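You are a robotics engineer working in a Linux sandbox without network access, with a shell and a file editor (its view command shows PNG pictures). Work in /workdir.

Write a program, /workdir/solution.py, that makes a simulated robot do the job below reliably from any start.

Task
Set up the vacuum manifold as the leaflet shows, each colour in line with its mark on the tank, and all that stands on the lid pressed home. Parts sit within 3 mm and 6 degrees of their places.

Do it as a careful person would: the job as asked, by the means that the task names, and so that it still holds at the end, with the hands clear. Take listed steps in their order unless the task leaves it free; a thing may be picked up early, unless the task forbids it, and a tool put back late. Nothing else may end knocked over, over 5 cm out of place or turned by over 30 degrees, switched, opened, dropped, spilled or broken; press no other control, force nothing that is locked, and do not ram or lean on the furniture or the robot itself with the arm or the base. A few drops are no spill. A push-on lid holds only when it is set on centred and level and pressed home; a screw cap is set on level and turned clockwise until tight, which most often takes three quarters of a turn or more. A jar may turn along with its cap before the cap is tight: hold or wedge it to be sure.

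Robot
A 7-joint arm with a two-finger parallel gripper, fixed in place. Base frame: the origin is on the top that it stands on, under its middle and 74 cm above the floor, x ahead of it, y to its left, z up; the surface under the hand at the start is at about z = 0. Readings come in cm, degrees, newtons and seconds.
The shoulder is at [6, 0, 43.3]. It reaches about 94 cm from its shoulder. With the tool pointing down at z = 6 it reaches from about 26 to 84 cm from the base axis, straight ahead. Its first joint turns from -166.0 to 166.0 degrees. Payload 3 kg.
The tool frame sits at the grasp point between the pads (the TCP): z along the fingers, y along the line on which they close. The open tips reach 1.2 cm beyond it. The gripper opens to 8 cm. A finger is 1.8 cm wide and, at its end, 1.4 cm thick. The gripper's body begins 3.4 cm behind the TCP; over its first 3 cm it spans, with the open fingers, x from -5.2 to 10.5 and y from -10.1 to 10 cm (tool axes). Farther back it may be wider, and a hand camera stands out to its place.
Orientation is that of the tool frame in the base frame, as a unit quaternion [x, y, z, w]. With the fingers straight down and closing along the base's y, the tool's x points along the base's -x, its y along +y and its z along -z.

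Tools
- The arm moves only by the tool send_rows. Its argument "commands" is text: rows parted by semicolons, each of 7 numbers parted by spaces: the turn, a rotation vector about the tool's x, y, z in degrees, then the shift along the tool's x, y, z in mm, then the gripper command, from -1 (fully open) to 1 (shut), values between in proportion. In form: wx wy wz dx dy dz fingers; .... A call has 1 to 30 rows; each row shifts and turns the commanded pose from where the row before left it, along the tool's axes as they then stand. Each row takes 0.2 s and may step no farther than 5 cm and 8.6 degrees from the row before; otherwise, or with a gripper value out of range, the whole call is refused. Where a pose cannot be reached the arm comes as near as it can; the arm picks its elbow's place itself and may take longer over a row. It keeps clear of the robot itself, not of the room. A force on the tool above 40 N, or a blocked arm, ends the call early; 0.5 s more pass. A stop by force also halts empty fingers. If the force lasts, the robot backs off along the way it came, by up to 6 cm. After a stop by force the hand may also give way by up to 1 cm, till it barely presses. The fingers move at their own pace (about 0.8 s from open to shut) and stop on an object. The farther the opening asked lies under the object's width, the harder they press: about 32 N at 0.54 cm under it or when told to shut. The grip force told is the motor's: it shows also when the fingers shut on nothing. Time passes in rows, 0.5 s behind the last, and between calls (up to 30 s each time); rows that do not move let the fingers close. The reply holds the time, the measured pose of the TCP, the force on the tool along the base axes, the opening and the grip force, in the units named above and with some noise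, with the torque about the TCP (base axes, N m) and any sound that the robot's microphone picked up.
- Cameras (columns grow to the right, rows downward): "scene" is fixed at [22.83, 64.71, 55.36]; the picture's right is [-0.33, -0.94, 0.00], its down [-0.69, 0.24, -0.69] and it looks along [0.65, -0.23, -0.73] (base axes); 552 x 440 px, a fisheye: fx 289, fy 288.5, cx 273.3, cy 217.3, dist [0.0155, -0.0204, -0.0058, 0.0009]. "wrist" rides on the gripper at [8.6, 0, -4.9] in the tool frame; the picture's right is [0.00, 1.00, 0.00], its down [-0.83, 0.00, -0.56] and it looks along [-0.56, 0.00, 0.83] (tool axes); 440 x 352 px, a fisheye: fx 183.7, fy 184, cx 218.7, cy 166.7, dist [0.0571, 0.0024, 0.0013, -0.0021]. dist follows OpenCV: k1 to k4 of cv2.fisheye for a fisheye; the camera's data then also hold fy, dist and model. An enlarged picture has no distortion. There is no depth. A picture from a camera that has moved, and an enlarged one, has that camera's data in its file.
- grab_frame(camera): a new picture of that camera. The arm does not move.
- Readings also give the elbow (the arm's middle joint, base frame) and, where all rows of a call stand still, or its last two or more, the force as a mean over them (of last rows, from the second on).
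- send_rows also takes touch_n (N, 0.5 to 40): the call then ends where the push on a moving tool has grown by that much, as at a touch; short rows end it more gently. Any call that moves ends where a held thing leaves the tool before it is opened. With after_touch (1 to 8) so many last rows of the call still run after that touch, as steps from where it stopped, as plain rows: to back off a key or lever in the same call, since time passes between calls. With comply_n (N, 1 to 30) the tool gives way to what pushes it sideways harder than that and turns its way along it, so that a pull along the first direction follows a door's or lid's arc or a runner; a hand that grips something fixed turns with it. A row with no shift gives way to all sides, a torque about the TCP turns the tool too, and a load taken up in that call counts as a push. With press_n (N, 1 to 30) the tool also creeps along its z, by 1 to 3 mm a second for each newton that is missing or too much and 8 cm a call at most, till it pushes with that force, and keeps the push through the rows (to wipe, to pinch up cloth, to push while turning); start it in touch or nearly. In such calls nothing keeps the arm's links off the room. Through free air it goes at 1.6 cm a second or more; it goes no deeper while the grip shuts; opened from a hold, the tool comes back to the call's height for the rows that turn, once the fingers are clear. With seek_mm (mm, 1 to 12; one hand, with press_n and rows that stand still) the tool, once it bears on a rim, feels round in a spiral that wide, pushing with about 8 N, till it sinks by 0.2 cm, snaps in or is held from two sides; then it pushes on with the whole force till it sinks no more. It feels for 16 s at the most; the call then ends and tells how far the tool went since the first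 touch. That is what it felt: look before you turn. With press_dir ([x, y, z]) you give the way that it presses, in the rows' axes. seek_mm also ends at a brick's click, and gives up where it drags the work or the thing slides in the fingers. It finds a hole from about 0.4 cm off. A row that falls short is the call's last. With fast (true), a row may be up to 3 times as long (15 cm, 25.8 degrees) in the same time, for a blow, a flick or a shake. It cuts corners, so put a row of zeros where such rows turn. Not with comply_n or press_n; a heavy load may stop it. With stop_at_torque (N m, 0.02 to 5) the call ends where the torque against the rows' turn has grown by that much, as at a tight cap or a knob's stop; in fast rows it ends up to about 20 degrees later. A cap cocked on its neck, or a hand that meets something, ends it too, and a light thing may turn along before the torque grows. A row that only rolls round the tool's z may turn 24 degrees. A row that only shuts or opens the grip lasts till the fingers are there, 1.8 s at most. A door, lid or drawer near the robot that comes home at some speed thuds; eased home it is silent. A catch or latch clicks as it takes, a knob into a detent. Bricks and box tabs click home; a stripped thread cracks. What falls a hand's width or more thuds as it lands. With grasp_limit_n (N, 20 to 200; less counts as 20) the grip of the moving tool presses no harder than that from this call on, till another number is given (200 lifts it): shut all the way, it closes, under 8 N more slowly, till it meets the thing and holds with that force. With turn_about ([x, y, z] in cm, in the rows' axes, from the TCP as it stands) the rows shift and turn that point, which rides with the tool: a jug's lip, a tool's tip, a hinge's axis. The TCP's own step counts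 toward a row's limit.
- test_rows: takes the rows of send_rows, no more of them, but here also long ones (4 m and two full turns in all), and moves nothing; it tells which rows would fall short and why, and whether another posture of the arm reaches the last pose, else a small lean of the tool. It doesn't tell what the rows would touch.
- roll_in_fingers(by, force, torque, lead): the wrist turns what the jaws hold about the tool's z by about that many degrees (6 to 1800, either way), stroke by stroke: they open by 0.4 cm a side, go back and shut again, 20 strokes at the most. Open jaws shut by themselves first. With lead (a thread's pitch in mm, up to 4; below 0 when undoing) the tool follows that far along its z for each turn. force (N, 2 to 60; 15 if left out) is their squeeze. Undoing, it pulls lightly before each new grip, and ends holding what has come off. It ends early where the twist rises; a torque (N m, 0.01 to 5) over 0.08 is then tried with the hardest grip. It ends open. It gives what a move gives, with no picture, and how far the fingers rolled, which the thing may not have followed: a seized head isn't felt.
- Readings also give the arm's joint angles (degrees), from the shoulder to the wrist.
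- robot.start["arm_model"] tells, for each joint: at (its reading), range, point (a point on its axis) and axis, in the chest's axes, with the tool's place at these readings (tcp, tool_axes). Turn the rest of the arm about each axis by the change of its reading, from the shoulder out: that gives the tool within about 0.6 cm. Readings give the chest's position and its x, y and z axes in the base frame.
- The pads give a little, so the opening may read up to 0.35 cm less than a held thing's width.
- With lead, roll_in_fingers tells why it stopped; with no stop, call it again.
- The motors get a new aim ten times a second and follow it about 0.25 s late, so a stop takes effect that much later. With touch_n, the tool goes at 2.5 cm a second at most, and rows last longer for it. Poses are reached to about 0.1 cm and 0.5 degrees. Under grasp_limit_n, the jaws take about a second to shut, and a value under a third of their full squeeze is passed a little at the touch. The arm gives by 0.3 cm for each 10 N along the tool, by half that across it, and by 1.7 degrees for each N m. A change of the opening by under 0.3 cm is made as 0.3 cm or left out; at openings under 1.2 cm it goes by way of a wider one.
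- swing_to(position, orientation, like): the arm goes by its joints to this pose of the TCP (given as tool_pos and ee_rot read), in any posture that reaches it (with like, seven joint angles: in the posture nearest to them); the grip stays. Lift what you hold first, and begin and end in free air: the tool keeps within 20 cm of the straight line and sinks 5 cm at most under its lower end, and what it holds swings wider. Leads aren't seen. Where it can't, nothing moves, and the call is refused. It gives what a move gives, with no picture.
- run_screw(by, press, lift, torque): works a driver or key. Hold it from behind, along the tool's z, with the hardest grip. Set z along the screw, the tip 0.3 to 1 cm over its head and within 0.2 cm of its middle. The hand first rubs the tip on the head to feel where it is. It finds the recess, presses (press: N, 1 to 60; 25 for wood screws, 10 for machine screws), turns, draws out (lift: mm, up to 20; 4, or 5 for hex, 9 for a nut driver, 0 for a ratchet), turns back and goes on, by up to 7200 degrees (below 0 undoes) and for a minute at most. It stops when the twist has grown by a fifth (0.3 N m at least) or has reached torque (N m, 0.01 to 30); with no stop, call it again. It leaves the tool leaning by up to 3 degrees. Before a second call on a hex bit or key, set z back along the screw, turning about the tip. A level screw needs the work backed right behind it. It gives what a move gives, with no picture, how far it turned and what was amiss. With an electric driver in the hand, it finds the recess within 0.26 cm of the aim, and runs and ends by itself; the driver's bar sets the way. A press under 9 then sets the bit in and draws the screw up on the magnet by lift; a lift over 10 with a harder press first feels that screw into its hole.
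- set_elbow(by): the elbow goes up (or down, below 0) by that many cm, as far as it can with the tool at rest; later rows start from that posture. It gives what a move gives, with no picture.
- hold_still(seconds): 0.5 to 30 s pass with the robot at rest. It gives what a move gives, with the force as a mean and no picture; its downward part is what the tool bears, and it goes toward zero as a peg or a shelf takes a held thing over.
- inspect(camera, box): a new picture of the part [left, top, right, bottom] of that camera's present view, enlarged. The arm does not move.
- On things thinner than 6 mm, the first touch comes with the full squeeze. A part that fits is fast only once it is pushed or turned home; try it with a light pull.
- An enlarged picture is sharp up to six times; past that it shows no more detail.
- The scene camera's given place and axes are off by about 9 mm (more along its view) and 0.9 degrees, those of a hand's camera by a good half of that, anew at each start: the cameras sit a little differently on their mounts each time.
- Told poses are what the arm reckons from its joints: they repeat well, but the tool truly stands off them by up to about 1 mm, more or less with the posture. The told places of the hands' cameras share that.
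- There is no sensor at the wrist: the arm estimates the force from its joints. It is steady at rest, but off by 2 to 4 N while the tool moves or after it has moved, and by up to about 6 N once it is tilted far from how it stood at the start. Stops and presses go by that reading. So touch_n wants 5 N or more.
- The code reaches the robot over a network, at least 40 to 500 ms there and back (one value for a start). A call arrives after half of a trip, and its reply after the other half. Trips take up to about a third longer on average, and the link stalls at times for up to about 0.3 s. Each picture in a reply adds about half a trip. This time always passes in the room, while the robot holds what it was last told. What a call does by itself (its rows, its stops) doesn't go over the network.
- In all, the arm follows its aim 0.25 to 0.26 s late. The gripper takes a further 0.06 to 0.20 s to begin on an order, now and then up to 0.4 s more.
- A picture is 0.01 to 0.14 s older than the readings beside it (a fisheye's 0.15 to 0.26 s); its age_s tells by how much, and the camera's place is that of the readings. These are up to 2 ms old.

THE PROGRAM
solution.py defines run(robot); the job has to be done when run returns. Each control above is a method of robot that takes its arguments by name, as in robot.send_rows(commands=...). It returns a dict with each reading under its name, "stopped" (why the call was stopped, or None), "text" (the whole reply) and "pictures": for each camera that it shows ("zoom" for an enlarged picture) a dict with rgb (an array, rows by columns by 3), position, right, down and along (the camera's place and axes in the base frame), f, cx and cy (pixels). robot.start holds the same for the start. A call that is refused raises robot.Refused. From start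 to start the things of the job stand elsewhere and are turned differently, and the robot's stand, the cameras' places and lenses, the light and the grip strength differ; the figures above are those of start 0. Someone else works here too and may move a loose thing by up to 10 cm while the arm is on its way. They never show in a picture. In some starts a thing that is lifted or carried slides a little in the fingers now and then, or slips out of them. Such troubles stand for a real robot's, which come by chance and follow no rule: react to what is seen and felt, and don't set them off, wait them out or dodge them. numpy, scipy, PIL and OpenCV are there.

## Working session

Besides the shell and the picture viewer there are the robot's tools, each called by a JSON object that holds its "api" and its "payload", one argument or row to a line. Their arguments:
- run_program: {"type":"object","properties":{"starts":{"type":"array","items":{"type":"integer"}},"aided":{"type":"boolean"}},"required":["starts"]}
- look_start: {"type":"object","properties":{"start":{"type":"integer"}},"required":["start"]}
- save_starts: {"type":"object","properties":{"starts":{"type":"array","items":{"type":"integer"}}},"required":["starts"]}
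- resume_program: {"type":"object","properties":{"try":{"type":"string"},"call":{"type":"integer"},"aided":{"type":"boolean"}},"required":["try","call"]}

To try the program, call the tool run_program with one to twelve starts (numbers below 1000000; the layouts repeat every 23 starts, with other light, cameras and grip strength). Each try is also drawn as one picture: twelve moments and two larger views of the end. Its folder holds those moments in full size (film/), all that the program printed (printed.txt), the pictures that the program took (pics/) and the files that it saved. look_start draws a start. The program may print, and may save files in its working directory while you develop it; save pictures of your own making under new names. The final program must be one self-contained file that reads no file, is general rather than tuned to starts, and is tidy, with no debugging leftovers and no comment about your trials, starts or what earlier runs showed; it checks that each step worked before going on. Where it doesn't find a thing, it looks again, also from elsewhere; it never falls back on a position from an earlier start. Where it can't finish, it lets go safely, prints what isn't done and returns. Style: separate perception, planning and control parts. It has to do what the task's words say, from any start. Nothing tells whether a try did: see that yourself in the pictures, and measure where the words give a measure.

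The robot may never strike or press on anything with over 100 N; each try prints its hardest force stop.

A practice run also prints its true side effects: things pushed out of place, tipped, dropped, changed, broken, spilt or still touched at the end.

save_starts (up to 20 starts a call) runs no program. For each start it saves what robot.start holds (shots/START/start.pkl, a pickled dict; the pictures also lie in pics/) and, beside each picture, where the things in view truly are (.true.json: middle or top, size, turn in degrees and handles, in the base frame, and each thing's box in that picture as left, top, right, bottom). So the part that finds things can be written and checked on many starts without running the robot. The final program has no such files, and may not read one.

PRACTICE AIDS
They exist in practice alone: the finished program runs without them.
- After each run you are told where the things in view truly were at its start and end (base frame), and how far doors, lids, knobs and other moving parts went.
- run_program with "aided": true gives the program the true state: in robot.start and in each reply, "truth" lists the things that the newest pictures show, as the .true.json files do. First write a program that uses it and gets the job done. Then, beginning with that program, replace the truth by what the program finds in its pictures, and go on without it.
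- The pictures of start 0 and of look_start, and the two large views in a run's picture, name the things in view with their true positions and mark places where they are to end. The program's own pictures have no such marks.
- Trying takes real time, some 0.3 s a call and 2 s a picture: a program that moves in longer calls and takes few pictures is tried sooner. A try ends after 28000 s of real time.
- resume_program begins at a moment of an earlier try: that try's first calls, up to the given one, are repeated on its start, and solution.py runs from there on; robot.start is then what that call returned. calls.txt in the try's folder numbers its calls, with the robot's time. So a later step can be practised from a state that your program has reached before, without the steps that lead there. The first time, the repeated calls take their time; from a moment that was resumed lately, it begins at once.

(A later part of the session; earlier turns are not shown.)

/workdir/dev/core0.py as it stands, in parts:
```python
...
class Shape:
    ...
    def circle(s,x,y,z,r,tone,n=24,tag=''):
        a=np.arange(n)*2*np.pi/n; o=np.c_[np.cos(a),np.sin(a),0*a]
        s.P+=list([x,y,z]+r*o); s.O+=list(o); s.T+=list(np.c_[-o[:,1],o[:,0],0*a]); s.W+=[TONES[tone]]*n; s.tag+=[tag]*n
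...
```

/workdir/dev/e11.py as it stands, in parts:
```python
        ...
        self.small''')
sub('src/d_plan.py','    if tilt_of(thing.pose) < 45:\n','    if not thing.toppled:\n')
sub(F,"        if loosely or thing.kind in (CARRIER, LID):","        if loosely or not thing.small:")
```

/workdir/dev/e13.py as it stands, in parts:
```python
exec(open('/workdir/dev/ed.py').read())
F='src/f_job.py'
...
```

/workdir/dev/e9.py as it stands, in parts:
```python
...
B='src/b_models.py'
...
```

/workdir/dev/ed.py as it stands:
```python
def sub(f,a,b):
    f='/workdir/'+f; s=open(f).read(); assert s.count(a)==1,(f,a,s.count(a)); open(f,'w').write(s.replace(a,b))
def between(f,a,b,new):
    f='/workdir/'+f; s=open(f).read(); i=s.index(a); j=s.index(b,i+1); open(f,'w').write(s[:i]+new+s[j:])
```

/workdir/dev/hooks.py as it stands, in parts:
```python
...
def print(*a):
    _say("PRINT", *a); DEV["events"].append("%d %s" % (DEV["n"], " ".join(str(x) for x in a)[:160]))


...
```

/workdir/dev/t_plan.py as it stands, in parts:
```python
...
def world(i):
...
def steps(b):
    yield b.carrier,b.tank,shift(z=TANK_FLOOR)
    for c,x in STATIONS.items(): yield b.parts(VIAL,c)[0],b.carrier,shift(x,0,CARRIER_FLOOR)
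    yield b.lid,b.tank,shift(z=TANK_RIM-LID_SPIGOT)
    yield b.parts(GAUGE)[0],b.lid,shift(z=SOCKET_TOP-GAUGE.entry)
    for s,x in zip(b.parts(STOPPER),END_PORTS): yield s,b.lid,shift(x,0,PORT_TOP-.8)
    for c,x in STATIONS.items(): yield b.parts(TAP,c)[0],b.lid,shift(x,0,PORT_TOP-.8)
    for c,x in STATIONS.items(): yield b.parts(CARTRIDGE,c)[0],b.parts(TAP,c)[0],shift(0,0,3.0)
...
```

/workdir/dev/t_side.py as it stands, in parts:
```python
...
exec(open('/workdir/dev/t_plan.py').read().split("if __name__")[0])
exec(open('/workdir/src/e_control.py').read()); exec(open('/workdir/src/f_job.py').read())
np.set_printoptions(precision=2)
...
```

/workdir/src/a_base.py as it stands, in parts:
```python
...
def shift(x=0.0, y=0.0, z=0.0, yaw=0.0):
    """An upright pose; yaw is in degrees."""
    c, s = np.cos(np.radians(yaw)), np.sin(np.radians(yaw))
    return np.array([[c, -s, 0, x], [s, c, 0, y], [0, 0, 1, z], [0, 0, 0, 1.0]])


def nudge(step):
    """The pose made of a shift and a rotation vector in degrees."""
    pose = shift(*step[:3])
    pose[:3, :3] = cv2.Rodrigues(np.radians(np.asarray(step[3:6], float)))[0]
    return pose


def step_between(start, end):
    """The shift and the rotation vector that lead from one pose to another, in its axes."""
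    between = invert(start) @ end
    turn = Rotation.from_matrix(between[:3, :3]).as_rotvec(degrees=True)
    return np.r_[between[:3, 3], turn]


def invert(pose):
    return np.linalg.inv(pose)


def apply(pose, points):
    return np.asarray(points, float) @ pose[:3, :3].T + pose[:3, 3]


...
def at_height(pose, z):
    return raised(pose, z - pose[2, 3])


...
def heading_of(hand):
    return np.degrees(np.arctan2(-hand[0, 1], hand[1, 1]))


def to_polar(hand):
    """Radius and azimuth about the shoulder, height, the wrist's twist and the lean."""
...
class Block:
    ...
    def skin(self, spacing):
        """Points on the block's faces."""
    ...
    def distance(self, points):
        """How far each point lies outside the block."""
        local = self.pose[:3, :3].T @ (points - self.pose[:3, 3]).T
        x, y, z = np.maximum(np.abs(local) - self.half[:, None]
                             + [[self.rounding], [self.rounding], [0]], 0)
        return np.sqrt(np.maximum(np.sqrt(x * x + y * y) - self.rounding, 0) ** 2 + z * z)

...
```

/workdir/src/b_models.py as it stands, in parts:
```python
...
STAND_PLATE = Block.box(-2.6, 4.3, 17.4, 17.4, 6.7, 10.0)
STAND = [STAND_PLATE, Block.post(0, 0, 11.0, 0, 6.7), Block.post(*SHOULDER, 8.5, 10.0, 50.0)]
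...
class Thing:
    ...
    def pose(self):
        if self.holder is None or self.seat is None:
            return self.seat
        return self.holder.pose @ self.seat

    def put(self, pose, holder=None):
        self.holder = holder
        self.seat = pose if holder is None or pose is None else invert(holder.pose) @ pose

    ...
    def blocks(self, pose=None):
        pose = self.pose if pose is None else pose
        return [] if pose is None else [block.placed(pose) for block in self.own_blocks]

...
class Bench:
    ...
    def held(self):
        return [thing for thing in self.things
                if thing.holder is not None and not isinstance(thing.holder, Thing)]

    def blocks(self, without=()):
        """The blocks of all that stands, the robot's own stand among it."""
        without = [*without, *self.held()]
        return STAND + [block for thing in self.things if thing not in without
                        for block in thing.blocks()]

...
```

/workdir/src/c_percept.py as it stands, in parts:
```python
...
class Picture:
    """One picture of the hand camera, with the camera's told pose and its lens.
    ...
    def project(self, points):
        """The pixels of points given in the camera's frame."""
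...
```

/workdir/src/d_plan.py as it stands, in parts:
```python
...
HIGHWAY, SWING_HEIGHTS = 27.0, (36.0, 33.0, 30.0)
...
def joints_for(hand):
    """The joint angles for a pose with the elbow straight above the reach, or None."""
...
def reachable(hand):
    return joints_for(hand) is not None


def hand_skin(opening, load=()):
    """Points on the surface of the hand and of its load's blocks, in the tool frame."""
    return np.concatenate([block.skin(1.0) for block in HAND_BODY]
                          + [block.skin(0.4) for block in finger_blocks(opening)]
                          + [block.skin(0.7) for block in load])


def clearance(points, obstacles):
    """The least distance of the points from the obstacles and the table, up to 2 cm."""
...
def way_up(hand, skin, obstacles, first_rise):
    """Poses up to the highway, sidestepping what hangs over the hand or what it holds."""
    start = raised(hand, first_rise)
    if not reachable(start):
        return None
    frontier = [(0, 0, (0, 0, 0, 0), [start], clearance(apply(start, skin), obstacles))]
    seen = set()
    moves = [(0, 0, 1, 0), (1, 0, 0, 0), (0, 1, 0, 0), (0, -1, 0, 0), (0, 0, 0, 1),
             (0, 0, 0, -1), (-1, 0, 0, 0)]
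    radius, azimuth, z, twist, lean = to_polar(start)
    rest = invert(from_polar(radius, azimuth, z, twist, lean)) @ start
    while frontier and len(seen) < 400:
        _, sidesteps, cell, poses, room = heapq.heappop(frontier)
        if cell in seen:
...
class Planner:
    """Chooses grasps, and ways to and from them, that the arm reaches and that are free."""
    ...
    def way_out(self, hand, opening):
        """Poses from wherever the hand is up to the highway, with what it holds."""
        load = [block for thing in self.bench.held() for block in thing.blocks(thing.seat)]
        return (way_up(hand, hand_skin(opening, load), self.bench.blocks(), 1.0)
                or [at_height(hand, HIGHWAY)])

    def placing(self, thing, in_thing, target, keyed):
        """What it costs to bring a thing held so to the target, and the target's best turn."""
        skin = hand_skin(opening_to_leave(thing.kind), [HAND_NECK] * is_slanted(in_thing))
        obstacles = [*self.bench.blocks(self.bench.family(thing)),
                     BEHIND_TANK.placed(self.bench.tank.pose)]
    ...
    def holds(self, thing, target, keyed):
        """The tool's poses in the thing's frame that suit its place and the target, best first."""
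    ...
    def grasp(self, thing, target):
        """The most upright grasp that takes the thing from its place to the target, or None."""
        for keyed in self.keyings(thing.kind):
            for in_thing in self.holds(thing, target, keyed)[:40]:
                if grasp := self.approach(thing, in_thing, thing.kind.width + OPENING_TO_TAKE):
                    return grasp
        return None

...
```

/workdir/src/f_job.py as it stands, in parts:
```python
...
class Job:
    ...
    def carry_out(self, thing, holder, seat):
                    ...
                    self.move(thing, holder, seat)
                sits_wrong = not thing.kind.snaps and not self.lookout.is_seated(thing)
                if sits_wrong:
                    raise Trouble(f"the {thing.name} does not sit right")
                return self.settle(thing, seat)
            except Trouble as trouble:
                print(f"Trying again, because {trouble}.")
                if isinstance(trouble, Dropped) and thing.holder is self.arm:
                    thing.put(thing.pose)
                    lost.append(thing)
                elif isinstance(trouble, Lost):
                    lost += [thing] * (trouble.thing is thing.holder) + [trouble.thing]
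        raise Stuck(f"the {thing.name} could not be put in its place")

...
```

```bash
cd /workdir; export OMP_NUM_THREADS=1; sed -n 1,110p src/c_percept.py; cat runs/049_start332/pics/143_wrist.json; echo; cat runs/049_start332/pics/148_zoom.json
```

```text
# ======================================================================================
# Perception
# ======================================================================================

class Picture:
    """One picture of the hand camera, with the camera's told pose and its lens.

    The riders are the blocks of the hand, and of what it held, when it was taken.
    """

    def __init__(self, data, riders=()):
        self.data, self.riders = data, list(riders)
        self.image = cv2.GaussianBlur(data["rgb"].astype(np.float32), (0, 0), 0.8)
        self.told = shift(*data["position"])
        axes = np.array([data["right"], data["down"], data["along"]]).T
        self.told[:3, :3] = Rotation.from_matrix(axes).as_matrix()

    def project(self, points):
        """The pixels of points given in the camera's frame."""
        lens = self.data
        if "dist" in lens:
            radius = np.hypot(points[:, 0], points[:, 1]) + 1e-9
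            angle = np.minimum(np.arctan2(radius, points[:, 2]), 1.5)
            scale = angle * np.polyval([*lens["dist"][::-1], 1], angle ** 2) / radius
        else:
            scale = 1 / np.maximum(points[:, 2], 1e-3)
        focal = [lens["f"], lens.get("fy", lens["f"])]
        return points[:, :2] * scale[:, None] * focal + [lens["cx"], lens["cy"]]

    def shows(self, pixels, border=4):
        rows, columns = self.image.shape[:2]
        inside = ((pixels > border) & (pixels < [columns - border - 1, rows - border - 1])).all(1)
        if "dist" in self.data:
            off_centre = np.linalg.norm(pixels - [self.data["cx"], self.data["cy"]], axis=1)
            inside &= off_centre < 1.15 * self.data["f"]
        return inside

    def sample(self, pixels):
        """The colours at an array of pixels that has two leading axes."""
        return cv2.remap(self.image, pixels.astype(np.float32), None, cv2.INTER_LINEAR,
                         borderMode=cv2.BORDER_REPLICATE)


def unhidden(points, eye, blocks):
    free = np.ones(len(points), bool)
    for block in blocks:
        if not block.clear:
            free &= ~block.hides(points, eye)
    return free


# strength: the contrast of each edge, in units of the least that counts as an edge.
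Edges = namedtuple("Edges", "points pixels normals strength")


def edge_directions(project, points, tangents, outward):
    """The directions along edges and out across them, as a projection shows them."""
    along, out = (project(points + 0.02 * way) - project(points) for way in (tangents, outward))
    along /= np.linalg.norm(along, axis=1, keepdims=True) + 1e-12
    normals = along[:, ::-1] * [1, -1]
    return along, normals * np.sign((normals * out).sum(1, keepdims=True))


def find_edges(picture, outline, blocks, in_camera, reach):
    """Looks for each visible sample's edge within so many pixels of where it should be."""
    eye = invert(in_camera)[:3, 3]
    samples = outline.seen_from(eye)
    pixels = picture.project(apply(in_camera, samples.points))
    visible = picture.shows(pixels) & unhidden(samples.points, eye, blocks)
    if not visible.any():
        return Edges(np.zeros((0, 3)), np.zeros((0, 2)), np.zeros((0, 2)), np.zeros(0))
    points, tangents, outward, tones = (column[visible] for column in samples)
    pixels = pixels[visible]
    along, normals = edge_directions(lambda moved: picture.project(apply(in_camera, moved)),
                                     points, tangents, outward)
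    offsets = np.arange(-reach - 1.5, reach + 1.6, 0.5)
    across = pixels[:, None] + offsets[:, None] * normals[:, None]
    colours = sum(picture.sample(across + k * along[:, None]) for k in (-1.5, 0, 1.5)) / 3
    change = colours[:, :-2] - colours[:, 2:]
    fall = np.where(tones.any(1, keepdims=True), (change * tones[:, None]).sum(2),
                    0.6 * np.linalg.norm(change, axis=2))
    before, middle, after = fall[:, :-2], fall[:, 1:-1], fall[:, 2:]
    peaks = np.where((middle >= before) & (middle > after), middle, 0)
    best = (peaks * np.exp(-0.5 * (offsets[2:-2] / reach) ** 2)).argmax(1)
    pick = np.arange(len(points)), best
    curve = np.minimum(before[pick] - 2 * middle[pick] + after[pick], -1e-6)
    offset = offsets[2:-2][best] + np.clip(0.25 * (before[pick] - after[pick]) / curve, -.25, .25)
    floor = 1.0 + 0.012 * colours.mean((1, 2))
    return Edges(points, pixels + offset[:, None] * normals, normals, peaks[pick] / floor)


Sight = namedtuple("Sight", "picture outline blocks in_camera")


class Fit(namedtuple("Fit", "values support count")):
    @property
    def score(self):
        return self.support * self.count


def fit_edges(sights, spread, reaches):
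    """Finds the values for which the outlines lie on the pictures' edges.

    Each sight's in_camera(values) is its thing's pose in the camera's frame; spread says
    how far from zero each value may be. The support is the share of the visible edges that
    agree, counted apart for the thing's x and y, whichever is the less.
    """
    spread = np.r_[spread, 0.5]
    values = np.zeros(len(spread))

{"position": [45.25, 4.83, 47.54], "right": [-0.1224, 0.9925, -0.0018], "down": [0.9618, 0.119, 0.2467], "along": [0.245, 0.0284, -0.9691], "f": 183.7, "cx": 218.7, "cy": 166.7, "fy": 184.0, "dist": [0.0571, 0.0024, 0.0013, -0.0021], "model": "fisheye", "age_s": 0.209}
{"position": [21.6, 2.86, 17.04], "right": [-0.8353, 0.5499, -0.0027], "down": [0.5219, 0.7943, 0.3111], "along": [0.1732, 0.2584, -0.9504], "f": 334.5, "cx": 227.0, "cy": 198.5, "age_s": 0.201}
```

```bash
cd /workdir; python3 - <<'E'
import cv2,numpy as np
R='runs/049_start332/'
ims=[cv2.imread(R+p) for p in ('pics/143_wrist.png','pics/144_zoom.png','pics/148_zoom.png','film/10_190s.png','film/11_213s.png','pics/139_zoom.png')]
ims=[cv2.resize(i,(640,512)) for i in ims]
cv2.imwrite('v/a.png',np.vstack([np.hstack(ims[:3]),np.hstack(ims[3:])]))
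E
```

```text
(no output)
```

View /workdir/v/a.png

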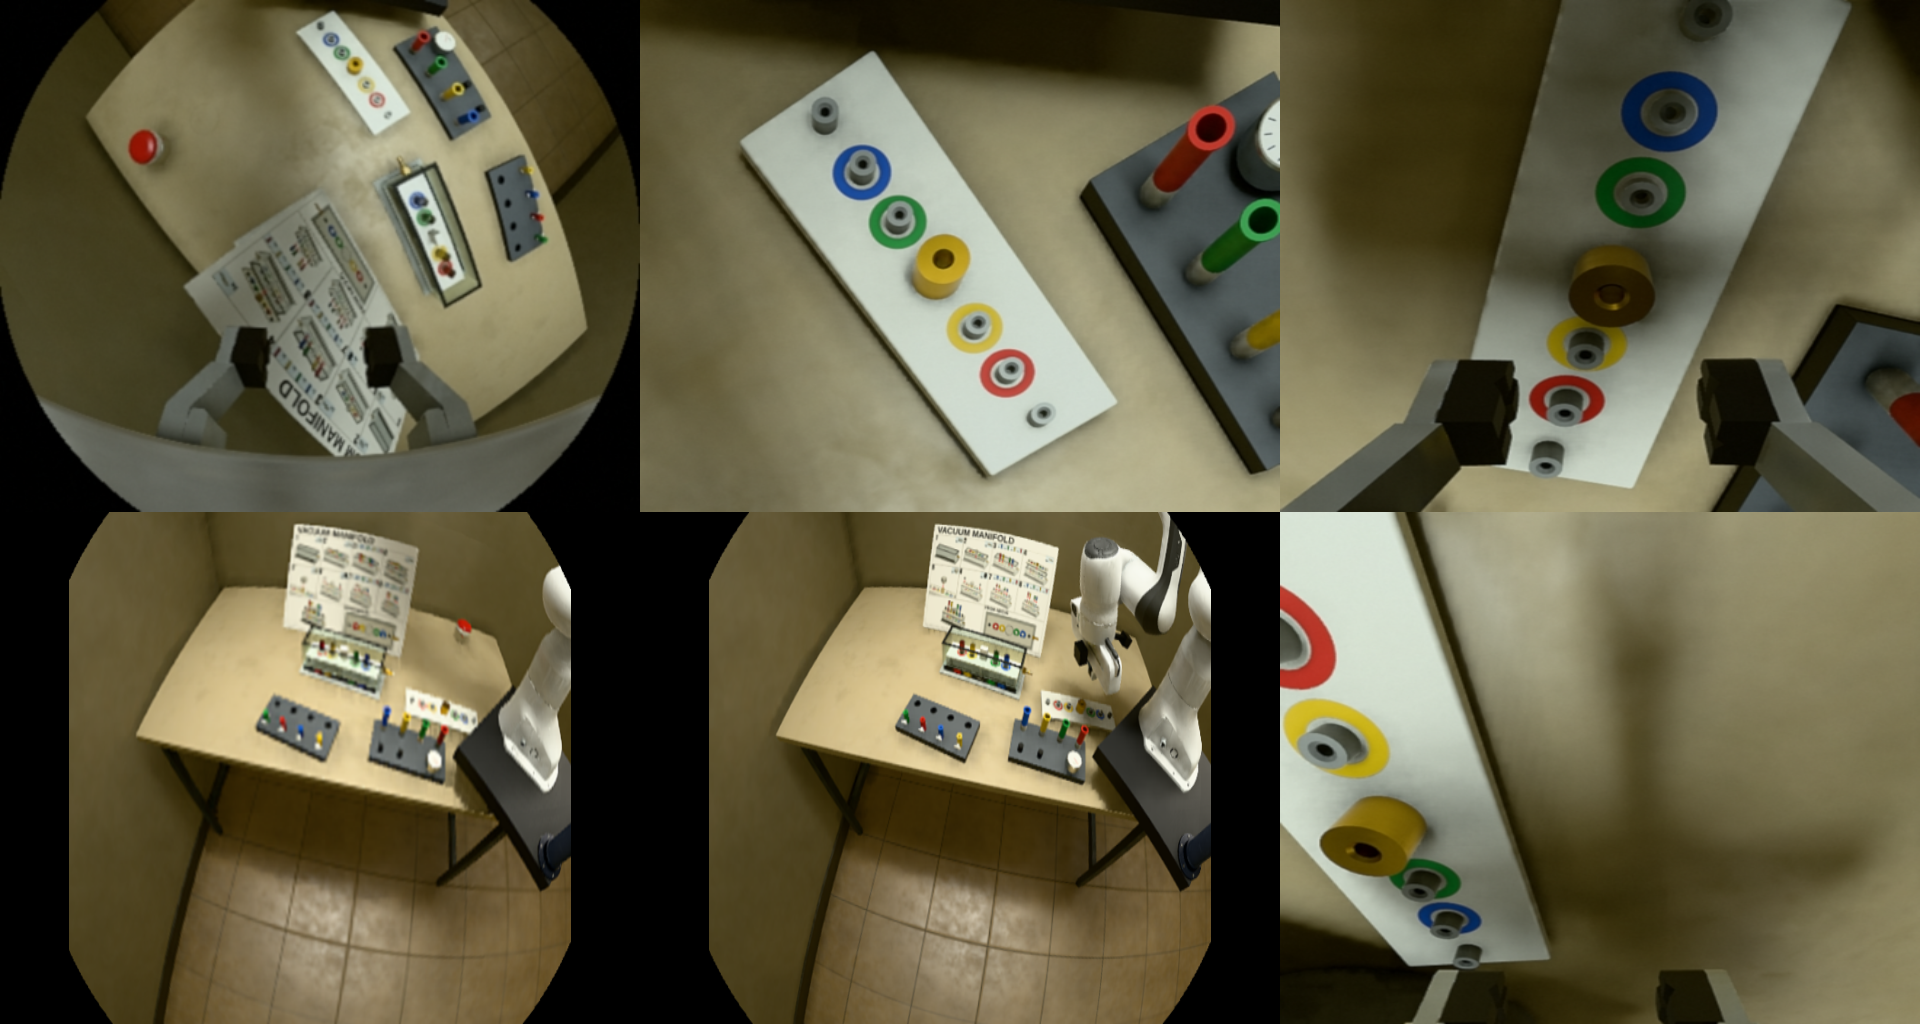

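```bash
cd /workdir; export OMP_NUM_THREADS=1; cat > dev/t_332.py <<'E'
import sys; sys.argv=sys.argv[:1]
exec(open('/workdir/dev/t_plan.py').read().split("if __name__")[0])
np.set_printoptions(precision=2,suppress=True,linewidth=200)
R='runs/049_start332/pics/'
def load(n):
    d=json.load(open(R+n+'.json')); d['rgb']=cv2.imread(R+n+'.png')[...,::-1]; return Picture(d)
p=load('144_zoom'); h,w=p.image.shape[:2]; print(h,w,p.told[:3,3])
def back(u,v,z):
    d=p.told[:3,:3]@[(u*w/640-p.data['cx'])/p.data['f'],(v*h/512-p.data['cy'])/p.data['f'],1]; return p.told[:3,3]+d*(z-p.told[2,3])/d[2]
cs=[back(u-640,v,1.8) for u,v in ((874,52),(740,143),(990,476),(1117,403))]
print('lid corners',np.array(cs),np.mean(cs,0))
for z in (6.7,10): print('plate edge',z,back(1085-640,0,z),back(639,24,z))
out=[]
for n in ('143_wrist','144_zoom'):
    q=load(n); im=cv2.resize(q.data['rgb'][...,::-1].copy(),None,fx=2,fy=2); 
    im=(255*(im/255.)**.6).astype(np.uint8)
    for pt in q.project(apply(invert(q.told),STAND_PLATE.skin(0.5)[np.abs(STAND_PLATE.skin(0.5)[:,0]-14.8)<.01])): cv2.circle(im,tuple(int(2*x) for x in pt),1,(0,0,255),-1)
    out.append(cv2.resize(im,(880,704)))
cv2.imwrite('v/a.png',np.hstack(out))
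E
python3 dev/t_332.py
```

```text
440 440 [45.24  4.83 47.54]
lid corners [[15.01  3.77  1.8 ]
 [20.18 -2.04  1.8 ]
 [37.2  13.27  1.8 ]
 [31.95 19.13  1.8 ]] [26.08  8.54  1.8 ]
plate edge 6.7 [15.05 12.22  6.7 ] [15.05 20.41  6.7 ]
plate edge 10 [17.49 11.62 10.  ] [17.49 19.16 10.  ]
```

View /workdir/v/a.png

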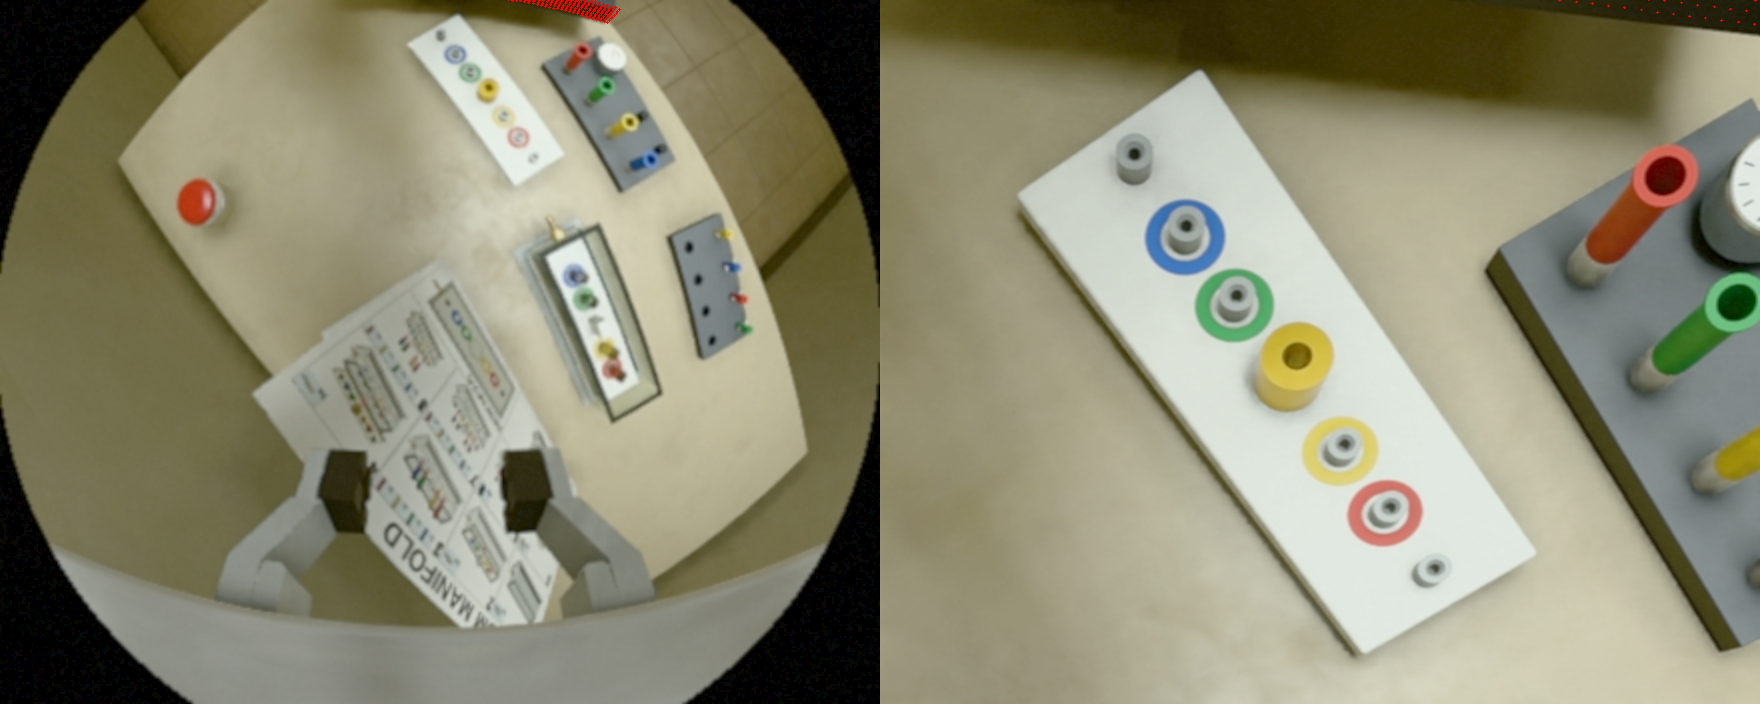

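```bash
cd /workdir; export OMP_NUM_THREADS=1; cat > dev/t_332b.py <<'E'
import sys; sys.argv=sys.argv[:1]
exec(open('/workdir/dev/t_plan.py').read().split("if __name__")[0])
np.set_printoptions(precision=1,suppress=True,linewidth=200)
b=world(10); P=Planner(b); S=list(steps(b))
for th,h,seat in S[:5]: th.put(h.pose@seat,h)
th,h,seat=S[5]
for p in (shift(25.75,8.6,0,-138.2),shift(26.05,8.55,0,-138.2),shift(26.4,9.5,0,-132)):
    th.put(p); g=P.grasp(th,h.pose@seat); print(p[:2,3],heading_of(g.hand))
    for q in [g.way_in[-1]]+g.way_out:
        lid=np.concatenate([x.skin(.2) for x in th.blocks(q@invert(g.hand))])
        print('  ',to_polar(q),q[:3,3],joints_for(q),'plate %.2f'%STAND_PLATE.distance(lid).min(),'others %.2f'%clearance(lid+[0,0,.001],b.blocks([th])[3:]))
E
python3 dev/t_332b.py; sed -n 175,316p src/c_percept.py
```

```text
[25.8  8.6] -165.00000000000003
   [ 21.5  23.5   3.5 -33.3 -16. ] [25.8  8.6  3.5] [ 41.3  36.9   0.  164.9  35.3  -7.6 -50. ] plate 4.90 others 0.00
   [ 21.5  23.5   4.3 -33.3 -16. ] [25.8  8.6  4.3] [ 42.4  34.9   0.  165.4  39.3  -6.2 -53. ] plate 4.10 others 0.80
   [ 21.5  23.5   6.3 -33.3 -16. ] [25.8  8.6  6.3] [ 11.7  27.9   0.  161.7 -79.2  11.4  35. ] plate 2.10 others 2.00
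   [ 21.5  23.5   6.3 -41.3 -16. ] [25.8  8.6  6.3] [ 12.7  27.9   0.  161.1 -85.1  12.6  34. ] plate 2.13 others 2.00
   [ 21.5  23.5   6.3 -49.3 -16. ] [25.8  8.6  6.3] [ 13.8  27.8   0.  160.8 -90.   13.7  32. ] plate 2.49 others 2.00
   [ 21.5  23.5   8.3 -49.3 -16. ] [25.8  8.6  8.3] [ 14.   22.1   0.  164.6 -82.1  13.8  24. ] plate 1.33 others 2.00
   [ 21.5  23.5  10.3 -49.3 -16. ] [25.8  8.6 10.3] [ 14.7  15.9   0.  168.4 -72.6  14.2  15. ] plate 1.33 others 2.00
   [ 21.5  23.5  12.3 -49.3 -16. ] [25.8  8.6 12.3] [ 16.6   9.1   0.  172.4 -60.1  15.2   4. ] plate 1.33 others 2.00
   [ 23.   23.5  12.3 -49.3 -16. ] [27.1  9.2 12.3] [ 17.7   9.8   0.  170.6 -56.1  15.8   1. ] plate 2.71 others 2.00
   [ 24.5  23.5  12.3 -49.3 -16. ] [28.5  9.8 12.3] [ 19.   10.4   0.  169.  -50.9  16.4  -3. ] plate 4.08 others 2.00
   [ 24.5  23.5  14.3 -49.3 -16. ] [28.5  9.8 14.3] [ 21.2   4.1   0.  171.6 -41.1  18.9 -11. ] plate 4.16 others 2.00
   [ 26.   23.5  14.3 -49.3 -16. ] [29.9 10.4 14.3] [ 22.    5.3   0.  169.4 -38.5  19.8 -13. ] plate 5.51 others 2.00
   [ 26.   23.5  16.3 -49.3 -16. ] [29.9 10.4 16.3] [ 23.9  -0.6   0.  171.1 -31.   23.3 -19. ] plate 6.13 others 2.00
   [ 26.   23.5  18.3 -49.3 -16. ] [29.9 10.4 18.3] [ 25.3  -6.3   0.  172.2 -26.   27.5 -23. ] plate 7.27 others 2.00
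   [ 26.   23.5  18.3 -41.3 -16. ] [29.9 10.4 18.3] [ 25.5  -6.1   0.  171.7 -20.7  28.6 -20. ] plate 6.56 others 2.00
   [ 26.   23.5  20.3 -41.3 -16. ] [29.9 10.4 20.3] [ 26.7 -11.5   0.  172.2 -17.1  33.3 -23. ] plate 8.14 others 2.00
   [ 26.   23.5  22.3 -41.3 -16. ] [29.9 10.4 22.3] [ 27.4 -16.7   0.  172.4 -14.8  38.2 -25. ] plate 9.87 others 2.00
   [ 26.   23.5  24.3 -41.3 -16. ] [29.9 10.4 24.3] [ 27.8 -21.5   0.  172.1 -13.7  43.2 -26. ] plate 11.69 others 2.00
   [ 26.   23.5  26.3 -41.3 -16. ] [29.9 10.4 26.3] [ 28.2 -26.    0.  171.5 -12.7  48.1 -27. ] plate 13.56 others 2.00
   [ 26.   23.5  27.  -41.3 -16. ] [29.9 10.4 27. ] [ 28.6 -27.5   0.  171.3 -11.8  49.9 -28. ] plate 14.26 others 2.00
[26.1  8.6] -165.00000000000003
   [ 21.8  23.1   3.5 -33.7 -16. ] [26.1  8.6  3.5] [ 41.3  36.9   0.  164.4  37.3  -7.2 -52. ] plate 4.90 others 0.00
   [ 21.8  23.1   4.3 -33.7 -16. ] [26.1  8.6  4.3] [ 43.   35.1   0.  164.5  43.9  -5.5 -57. ] plate 4.10 others 0.80
   [ 21.8  23.1   6.3 -33.7 -16. ] [26.1  8.6  6.3] [ 11.5  27.8   0.  161.6 -78.4  11.5  34. ] plate 2.10 others 2.00
   [ 21.8  23.1   6.3 -41.7 -16. ] [26.1  8.6  6.3] [ 12.4  27.8   0.  160.9 -84.4  12.7  33. ] plate 2.20 others 2.00
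   [ 21.8  19.1   6.3 -41.7 -16. ] [26.6  7.2  6.3] [  8.5  27.8   0.  160.9 -84.4  12.7  33. ] plate 2.24 others 2.00
   [ 21.8  19.1   8.3 -41.7 -16. ] [26.6  7.2  8.3] [  9.1  22.    0.  164.9 -75.   12.9  24. ] plate 0.78 others 2.00
   [ 21.8  19.1  10.3 -41.7 -16. ] [26.6  7.2 10.3] [ 10.3  15.9   0.  168.7 -65.1  13.5  15. ] plate 0.77 others 2.00
   [ 23.3  19.1  10.3 -41.7 -16. ] [28.   7.6 10.3] [ 11.8  16.1   0.  167.5 -58.7  13.9  10. ] plate 2.19 others 2.00
   [ 23.3  19.1  12.3 -41.7 -16. ] [28.   7.6 12.3] [ 13.9   9.7   0.  170.7 -47.9  15.7   1. ] plate 2.19 others 2.00
   [ 24.8  19.1  12.3 -41.7 -16. ] [29.4  8.1 12.3] [ 15.1  10.5   0.  168.8 -43.8  16.5  -2. ] plate 3.61 others 2.00
   [ 24.8  19.1  14.3 -41.7 -16. ] [29.4  8.1 14.3] [ 17.6   4.3   0.  171.2 -33.8  19.5 -10. ] plate 3.69 others 2.00
   [ 24.8  19.1  14.3 -33.7 -16. ] [29.4  8.1 14.3] [ 17.9   4.4   0.  171.1 -27.3  19.9  -8. ] plate 3.04 others 2.00
   [ 24.8  19.1  16.3 -33.7 -16. ] [29.4  8.1 16.3] [ 19.8  -1.6   0.  172.5 -20.8  24.2 -13. ] plate 4.05 others 2.00
   [ 26.3  19.1  16.3 -33.7 -16. ] [30.8  8.6 16.3] [ 20.1   0.    0.  170.  -19.6  25.  -14. ] plate 5.17 others 2.00
   [ 26.3  19.1  18.3 -33.7 -16. ] [30.8  8.6 18.3] [ 20.8  -5.4   0.  170.7 -17.2  29.5 -16. ] plate 6.48 others 2.00
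   [ 26.3  19.1  20.3 -33.7 -16. ] [30.8  8.6 20.3] [ 21.9 -10.7   0.  171.2 -13.6  34.2 -19. ] plate 8.07 others 2.00
   [ 26.3  19.1  22.3 -33.7 -16. ] [30.8  8.6 22.3] [ 22.3 -15.8   0.  171.2 -12.5  39.1 -20. ] plate 9.82 others 2.00
   [ 26.3  19.1  24.3 -33.7 -16. ] [30.8  8.6 24.3] [ 22.7 -20.5   0.  171.  -11.4  44.  -21. ] plate 11.64 others 2.00
   [ 26.3  19.1  26.3 -33.7 -16. ] [30.8  8.6 26.3] [ 23.1 -24.8   0.  170.4 -10.4  48.8 -22. ] plate 13.52 others 2.00
   [ 26.3  19.1  27.  -33.7 -16. ] [30.8  8.6 27. ] [ 23.5 -26.2   0.  170.1  -9.5  50.6 -23. ] plate 14.22 others 2.00
[26.4  9.5] 14.999999999999998
   [  22.5   25.     3.4 -218.     8. ] [26.4  9.5  3.4] [  11.2   37.1    0.   151.6 -119.3    7.3 -112. ] plate 4.96 others 0.00
   [  22.5   25.     4.2 -218.     8. ] [26.4  9.5  4.2] [  10.8   35.2    0.   153.  -116.8    7.1 -115. ] plate 4.18 others 0.80
   [  22.5   25.     6.2 -218.     8. ] [26.4  9.5  6.2] [   9.6   30.1    0.   157.1 -109.     6.8 -124. ] plate 2.25 others 2.00
   [  22.5   25.     8.2 -218.     8. ] [26.4  9.5  8.2] [   8.8   24.7    0.   161.3  -99.9    6.6 -134. ] plate 0.80 others 2.00
   [  22.5   25.    10.2 -218.     8. ] [26.4  9.5 10.2] [ 49.6  21.3   0.  166.7  81.7  -1.9  85. ] plate 0.80 others 2.00
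   [  22.5   25.    12.2 -218.     8. ] [26.4  9.5 12.2] [   9.5   11.6    0.   171.2  -72.4    6.7 -161. ] plate 0.80 others 2.00
   [  24.    25.    12.2 -218.     8. ] [27.8 10.1 12.2] [  11.4   11.8    0.   170.3  -64.5    6.9 -167. ] plate 2.16 others 2.00
   [  25.5   25.    12.2 -218.     8. ] [29.1 10.8 12.2] [  13.5   12.1    0.   169.2  -56.5    7.2 -173. ] plate 3.52 others 1.86
   [  27.    25.    12.2 -218.     8. ] [30.5 11.4 12.2] [  15.6   12.5    0.   168.   -48.4    7.7 -179. ] plate 4.88 others 1.80
   [  27.    25.    14.2 -218.     8. ] [30.5 11.4 14.2] [  19.2    6.1    0.   171.2  -32.9   10.1 -191. ] plate 4.94 others 2.00
   [  28.5   25.    14.2 -218.     8. ] [31.8 12.  14.2] [  20.6    7.1    0.   169.1  -28.6   11.1 -194. ] plate 6.29 others 2.00
   [  28.5   25.    16.2 -218.     8. ] [31.8 12.  16.2] [  23.     1.3    0.   170.8  -19.3   15.  -201. ] plate 6.84 others 2.00
   [  28.5   25.    16.2 -210.     8. ] [31.8 12.  16.2] [  23.7    1.3    0.   170.7  -14.6   15.5 -197. ] plate 6.18 others 2.00
   [  28.5   25.    18.2 -210.     8. ] [31.8 12.  18.2] [  24.8   -4.4    0.   171.5  -10.7   20.2 -200. ] plate 7.30 others 2.00
   [  28.5   25.    20.2 -210.     8. ] [31.8 12.  20.2] [  25.6   -9.8    0.   172.    -8.1   25.1 -202. ] plate 8.75 others 2.00
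   [  28.5   25.    22.2 -210.     8. ] [31.8 12.  22.2] [  26.   -15.     0.   172.1   -6.9   30.2 -203. ] plate 10.38 others 2.00
   [  28.5   25.    22.2 -202.     8. ] [31.8 12.  22.2] [  25.8  -14.9    0.   171.8   -4.9   30.6 -197. ] plate 10.12 others 2.00
   [  28.5   25.    24.2 -202.     8. ] [31.8 12.  24.2] [  25.8  -19.7    0.   171.6   -4.9   35.7 -197. ] plate 11.90 others 2.00
   [  28.5   25.    26.2 -202.     8. ] [31.8 12.  26.2] [  26.2  -24.2    0.   171.1   -3.8   40.7 -198. ] plate 13.74 others 2.00
   [  28.5   25.    27.  -202.     8. ] [31.8 12.  27. ] [  26.2  -25.9    0.   170.7   -3.8   42.7 -198. ] plate 14.51 others 2.00
        samples = outline.seen_from(apply(shift(yaw=-yaw), eye))
        cells = np.rint(flat(samples.points) / cell).astype(int) + margin
        x, y = edge_directions(flat, *samples[:3])[1].T
        score = np.zeros((size, size), "f")
        for (x, y), way, tone in zip(cells, np.rint(np.arctan2(y, x) * 8 / np.pi), samples.tones):
            score += maps[tuple(tone)][int(way)][y:y + size, x:x + size]
        best_yaw[score > best] = yaw
        np.maximum(best, score, out=best)
    poses = []
    for _ in range(count):
        row, column = np.unravel_index(best.argmax(), best.shape)
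        poses.append(shift(*grid[row + margin, column + margin, :2], centre[2],
                           best_yaw[row, column]))
        cv2.circle(best, (int(column), int(row)), 6, -1, -1)
    return poses


def colour_shares(picture, camera, points):
    """For each of the kit's colours, the share of the points that show it."""
    pixels = picture.project(apply(invert(camera), points))
    hue, saturation, value = cv2.cvtColor(picture.sample(pixels[None]), cv2.COLOR_RGB2HSV)[0].T
    vivid = picture.shows(pixels) & (saturation > 0.5) & (value > 20)
    return {colour: np.mean(vivid & (np.abs(wrapped(hue - middle)) < width))
            for (colour, middle), width in zip(HUES.items(), (20, 16, 45, 35))}


class Eye:
    """The hand camera: takes pictures and fits the models to them."""

    def __init__(self, robot, arm, bench):
        self.robot, self.arm, self.bench = robot, arm, bench
        self.lens = Picture(robot.start["pictures"]["wrist"])
        self.in_hand = invert(arm.pose) @ self.lens.told
        self.mount = np.eye(4)

    def camera(self, picture):
        return picture.told @ self.mount

    def hand_blocks(self):
        return [block.placed(self.arm.pose)
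                for block in HAND_BODY[:1] + finger_blocks(self.arm.opening)]

    def _riders(self):
        return self.hand_blocks() + [block for held in self.bench.held() for block in held.blocks()]

    def _picture(self, reply, name):
        self.arm.listen(reply)
        return Picture(reply["pictures"][name], self._riders())

    def _aim_at(self, hand, points):
        """The pixels of points with the hand at a pose, and the nearest that can be enlarged."""
        pixels = self.lens.project(apply(invert(hand @ self.in_hand @ self.mount), points))
        centre = np.array([self.lens.data["cx"], self.lens.data["cy"]])
        return pixels, np.clip(pixels, centre - [180, 152], centre + [180, 125])

    def would_show(self, hand, points):
        """The share of the points that a picture would show past the hand and its load."""
        pixels, inside = self._aim_at(hand, points)
        blocks = [block.placed(hand @ invert(self.arm.pose)) for block in self._riders()]
        return np.mean((pixels == inside).all(1)
                       & unhidden(points, (hand @ self.in_hand)[:3, 3], blocks))

    def wide(self):
        return self._picture(self.robot.grab_frame(camera="wrist"), "wrist")

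    def zoom(self, points):
        """An enlarged picture that takes in the points, as far as the lens allows."""
        pixels = self._aim_at(self.arm.pose, points)[1]
        box = [int(side) for side in (*(pixels.min(0) - 8), *(pixels.max(0) + 9))]
        return self._picture(self.robot.inspect(camera="wrist", box=box), "zoom")

    def zoom_at(self, point, radius):
        return self.zoom(Block(shift(*point), [radius, radius, 1.0]).corners())

    def fit(self, pictures, outline, pose, blocks, spread, reach, pivot=None):
        """The pose near the given one that suits the pictures, and how well it does.

        The spread is given along and about the axes of the pivot, the reach in cm.
        """
        def sight(picture):
            to_camera = invert(self.camera(picture)) @ pivot
            hiding = [block.placed(invert(pose)) for block in blocks + picture.riders]
            return Sight(picture, outline, hiding, lambda values: to_camera @ nudge(values) @ rest)

        pivot = pose if pivot is None else pivot
        rest = invert(pivot) @ pose
        distance = np.linalg.norm((self.camera(pictures[-1]) - pivot)[:3, 3])
        first = max(3.0, reach * pictures[-1].data["f"] / distance)
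        reaches = [first, *np.geomspace(first, 2.5, 2 + int(np.log2(first / 2.5) * 1.5)), 2.5]
        fit = fit_edges([sight(picture) for picture in pictures], spread, reaches)
        return pivot @ nudge(fit.values) @ rest, fit

    def sweep(self, picture, outline, poses, blocks, reach):
        """Of many poses, the one at which the most edges show within a reach, given in cm."""
        def score(pose):
            hiding = [block.placed(invert(pose)) for block in blocks]
            edges = find_edges(picture, outline, hiding, invert(camera) @ pose, pixels)
            return (edges.strength / (edges.strength + 10)).sum() / (len(edges.points) + 8)

        camera = self.camera(picture)
        distance = np.linalg.norm(camera[:3, 3] - apply(poses[0], outline.rows[:, 0].mean(0)))
        pixels = max(1.5, round(reach * picture.data["f"] / distance))
        return max(poses, key=score)

    def search(self, picture, outline, level, blocks, centre, radius, count):
        """Poses of a thing that stands anywhere round a centre, at its height, best first."""
        poses = search_plane(picture, self.camera(picture), outline, centre, level, radius, count)
        return sorted((self.fit([picture], outline, pose, blocks, [2, 2, 0.3, 0.02, 0.02, 5], 0.6)
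                       for pose in poses), key=lambda result: -result[1].support)

    def fit_fallen(self, pictures, part, frame):
        """The pose of a part that stands, leans or lies about an upright frame, or None."""
        others, results = self.bench.blocks([part]), []
        axis = [[0, 0, z] for z in np.linspace(0.8, part.kind.height - 0.3, 4)]
        for top, turn, tilt in itertools.product((0, TRAY_TOP), (0, 180), RESTING_TILTS):
            pose = at_height(frame, top) @ shift(yaw=turn) @ at_rest(part.kind, tilt)
            for _ in range(2):
                pose, fit = self.fit(pictures, fallen_outline(part, tilt_of(pose)), pose,
                                     others + part.blocks(pose)[:1], [1, 1, 1, 10, 10, 0.01], 0.7,
                                     pose @ shift(z=part.kind.height / 2))
            if fit.support > 0.43 and fit.count > 40 and clearance(apply(pose, axis), others) > 0:
                results.append((fit.score, pose))
        return max(results, key=lambda result: result[0], default=(0, None))[1]

    def calibrate(self, pictures, tank):
        """Works out how the camera sits on its mount from pictures of the tank's rim."""
        def sight(picture):
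            blocks = self.bench.blocks([tank]) + picture.riders
            return Sight(picture, tank.outline, [block.placed(invert(pose)) for block in blocks],
                         lambda values: invert(picture.told @ mount @ nudge(values[3:9]))
                         @ pose @ shift(values[0], values[1], 0, values[2]))

        pose, mount = at_height(tank.pose, 0), self.mount
        fit = fit_edges([sight(picture) for picture in pictures],
                        [1, 1, 2, .6, .6, .6, .8, .8, .8], [16, 16, 12, 8, 6, 4, 3, 2.5, 2.5])
        if fit.support < 0.7:
            return False
        self.mount = mount @ nudge(fit.values[3:9])
        tank.put(pose @ shift(fit.values[0], fit.values[1], 0, fit.values[2]))
        return True
```

```bash
cd /workdir; export OMP_NUM_THREADS=1; python3 - <<'E'
exec(open('/workdir/dev/ed.py').read())
sub('src/d_plan.py','''    if not reachable(start):
        return None
    frontier''','''    if first_rise and not reachable(start):
        return None
    frontier''')
sub('src/d_plan.py','''        """Poses from wherever the hand is up to the highway, with what it holds."""
        load = [block for thing in self.bench.held() for block in thing.blocks(thing.seat)]
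        return (way_up(hand, hand_skin(opening, load), self.bench.blocks(), 1.0)
                or [at_height(hand, HIGHWAY)])
''','''        """Poses from wherever the hand is up to the highway, with what it holds.

        An arm that is folded or stretched to the full has to step aside before it can rise.
        """
        load = [block for thing in self.bench.held() for block in thing.blocks(thing.seat)]
        skin, obstacles = hand_skin(opening, load), self.bench.blocks()
        return (way_up(hand, skin, obstacles, 1.0) or way_up(hand, skin, obstacles, 0.0)
                or way_up(hand, skin, STAND, 0.0) or [at_height(hand, HIGHWAY)])
''')
sub('src/f_job.py','''                    thing.put(thing.pose)
                    lost.append(thing)''','''                    thing.put(at_height(thing.pose, 0))
                    lost.append(thing)''')
E
cat > dev/t_esc.py <<'E'
# escapes from every point along planned lifts, as if the load had been dropped there
import sys; B=sys.argv[1:]; sys.argv=sys.argv[:1]
exec(open('/workdir/dev/t_plan.py').read().split("if __name__")[0])
np.set_printoptions(precision=1,suppress=True,linewidth=200)
rng=np.random.default_rng(0)
for i in eval(B[0]):
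    b=world(i); P=Planner(b); S=list(steps(b)); n=bad=old=0; t0=time.time(); worst=0
    for k,(th,h,seat) in enumerate(S):
        if k in (0,2,5,6,7,11,13):
            g=P.grasp(th,h.pose@seat); way=[g.way_in[-1]]+g.way_out; was=th.holder,th.seat
            for a,c in itertools.pairwise(way):
                q=a@nudge(step_between(a,c)*rng.uniform()+rng.normal(0,[.1]*3+[.3]*3))
                if q[2,3]>26 or k not in (0,5) and rng.uniform()<.6: continue
                th.put(at_height(q@invert(g.hand),0)); t1=time.time()
                w=P.way_out(q,0.0); n+=1; worst=max(worst,time.time()-t1)
                chain=[x@nudge(step_between(x,y)*s) for x,y in itertools.pairwise(w) for s in (.5,1)]+w[-1:]
                if not reachable(w[-1]): bad+=1; print('   BAD',th.name,to_polar(q),len(w))
                old+= way_up(q,hand_skin(0),b.blocks(),1.0) is None
            th.holder,th.seat=was
        th.put(h.pose@seat,h)
    print(i,'n',n,'bad',bad,'first search failed',old,'worst %.1fs'%worst,flush=True)
E
(python3 dev/t_esc.py "range(0,12)" > /tmp/a.txt & python3 dev/t_esc.py "range(12,23)" > /tmp/b.txt; wait); cat /tmp/a.txt /tmp/b.txt
```

```text
0 n 48 bad 0 first search failed 2 worst 0.0s
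1 n 52 bad 0 first search failed 0 worst 0.0s
   BAD lid [ 22.9 -53.3   7.4 123.8   8. ] 1
   BAD lid [ 23.  -53.3  10.1 123.9   7.7] 1
2 n 53 bad 2 first search failed 8 worst 0.9s
3 n 58 bad 0 first search failed 5 worst 0.1s
4 n 49 bad 0 first search failed 1 worst 0.0s
5 n 48 bad 0 first search failed 1 worst 0.0s
6 n 53 bad 0 first search failed 4 worst 0.1s
7 n 54 bad 0 first search failed 5 worst 0.2s
8 n 51 bad 0 first search failed 7 worst 0.1s
9 n 51 bad 0 first search failed 3 worst 0.1s
10 n 48 bad 0 first search failed 3 worst 0.1s
11 n 55 bad 0 first search failed 0 worst 0.1s
12 n 52 bad 0 first search failed 4 worst 0.1s
13 n 51 bad 0 first search failed 8 worst 0.0s
14 n 43 bad 0 first search failed 2 worst 0.1s
15 n 38 bad 0 first search failed 0 worst 0.0s
16 n 44 bad 0 first search failed 2 worst 0.1s
17 n 51 bad 0 first search failed 1 worst 0.0s
18 n 48 bad 0 first search failed 1 worst 0.0s
19 n 49 bad 0 first search failed 3 worst 0.1s
20 n 51 bad 0 first search failed 0 worst 0.1s
21 n 49 bad 0 first search failed 2 worst 0.0s
22 n 51 bad 0 first search failed 2 worst 0.2s
```

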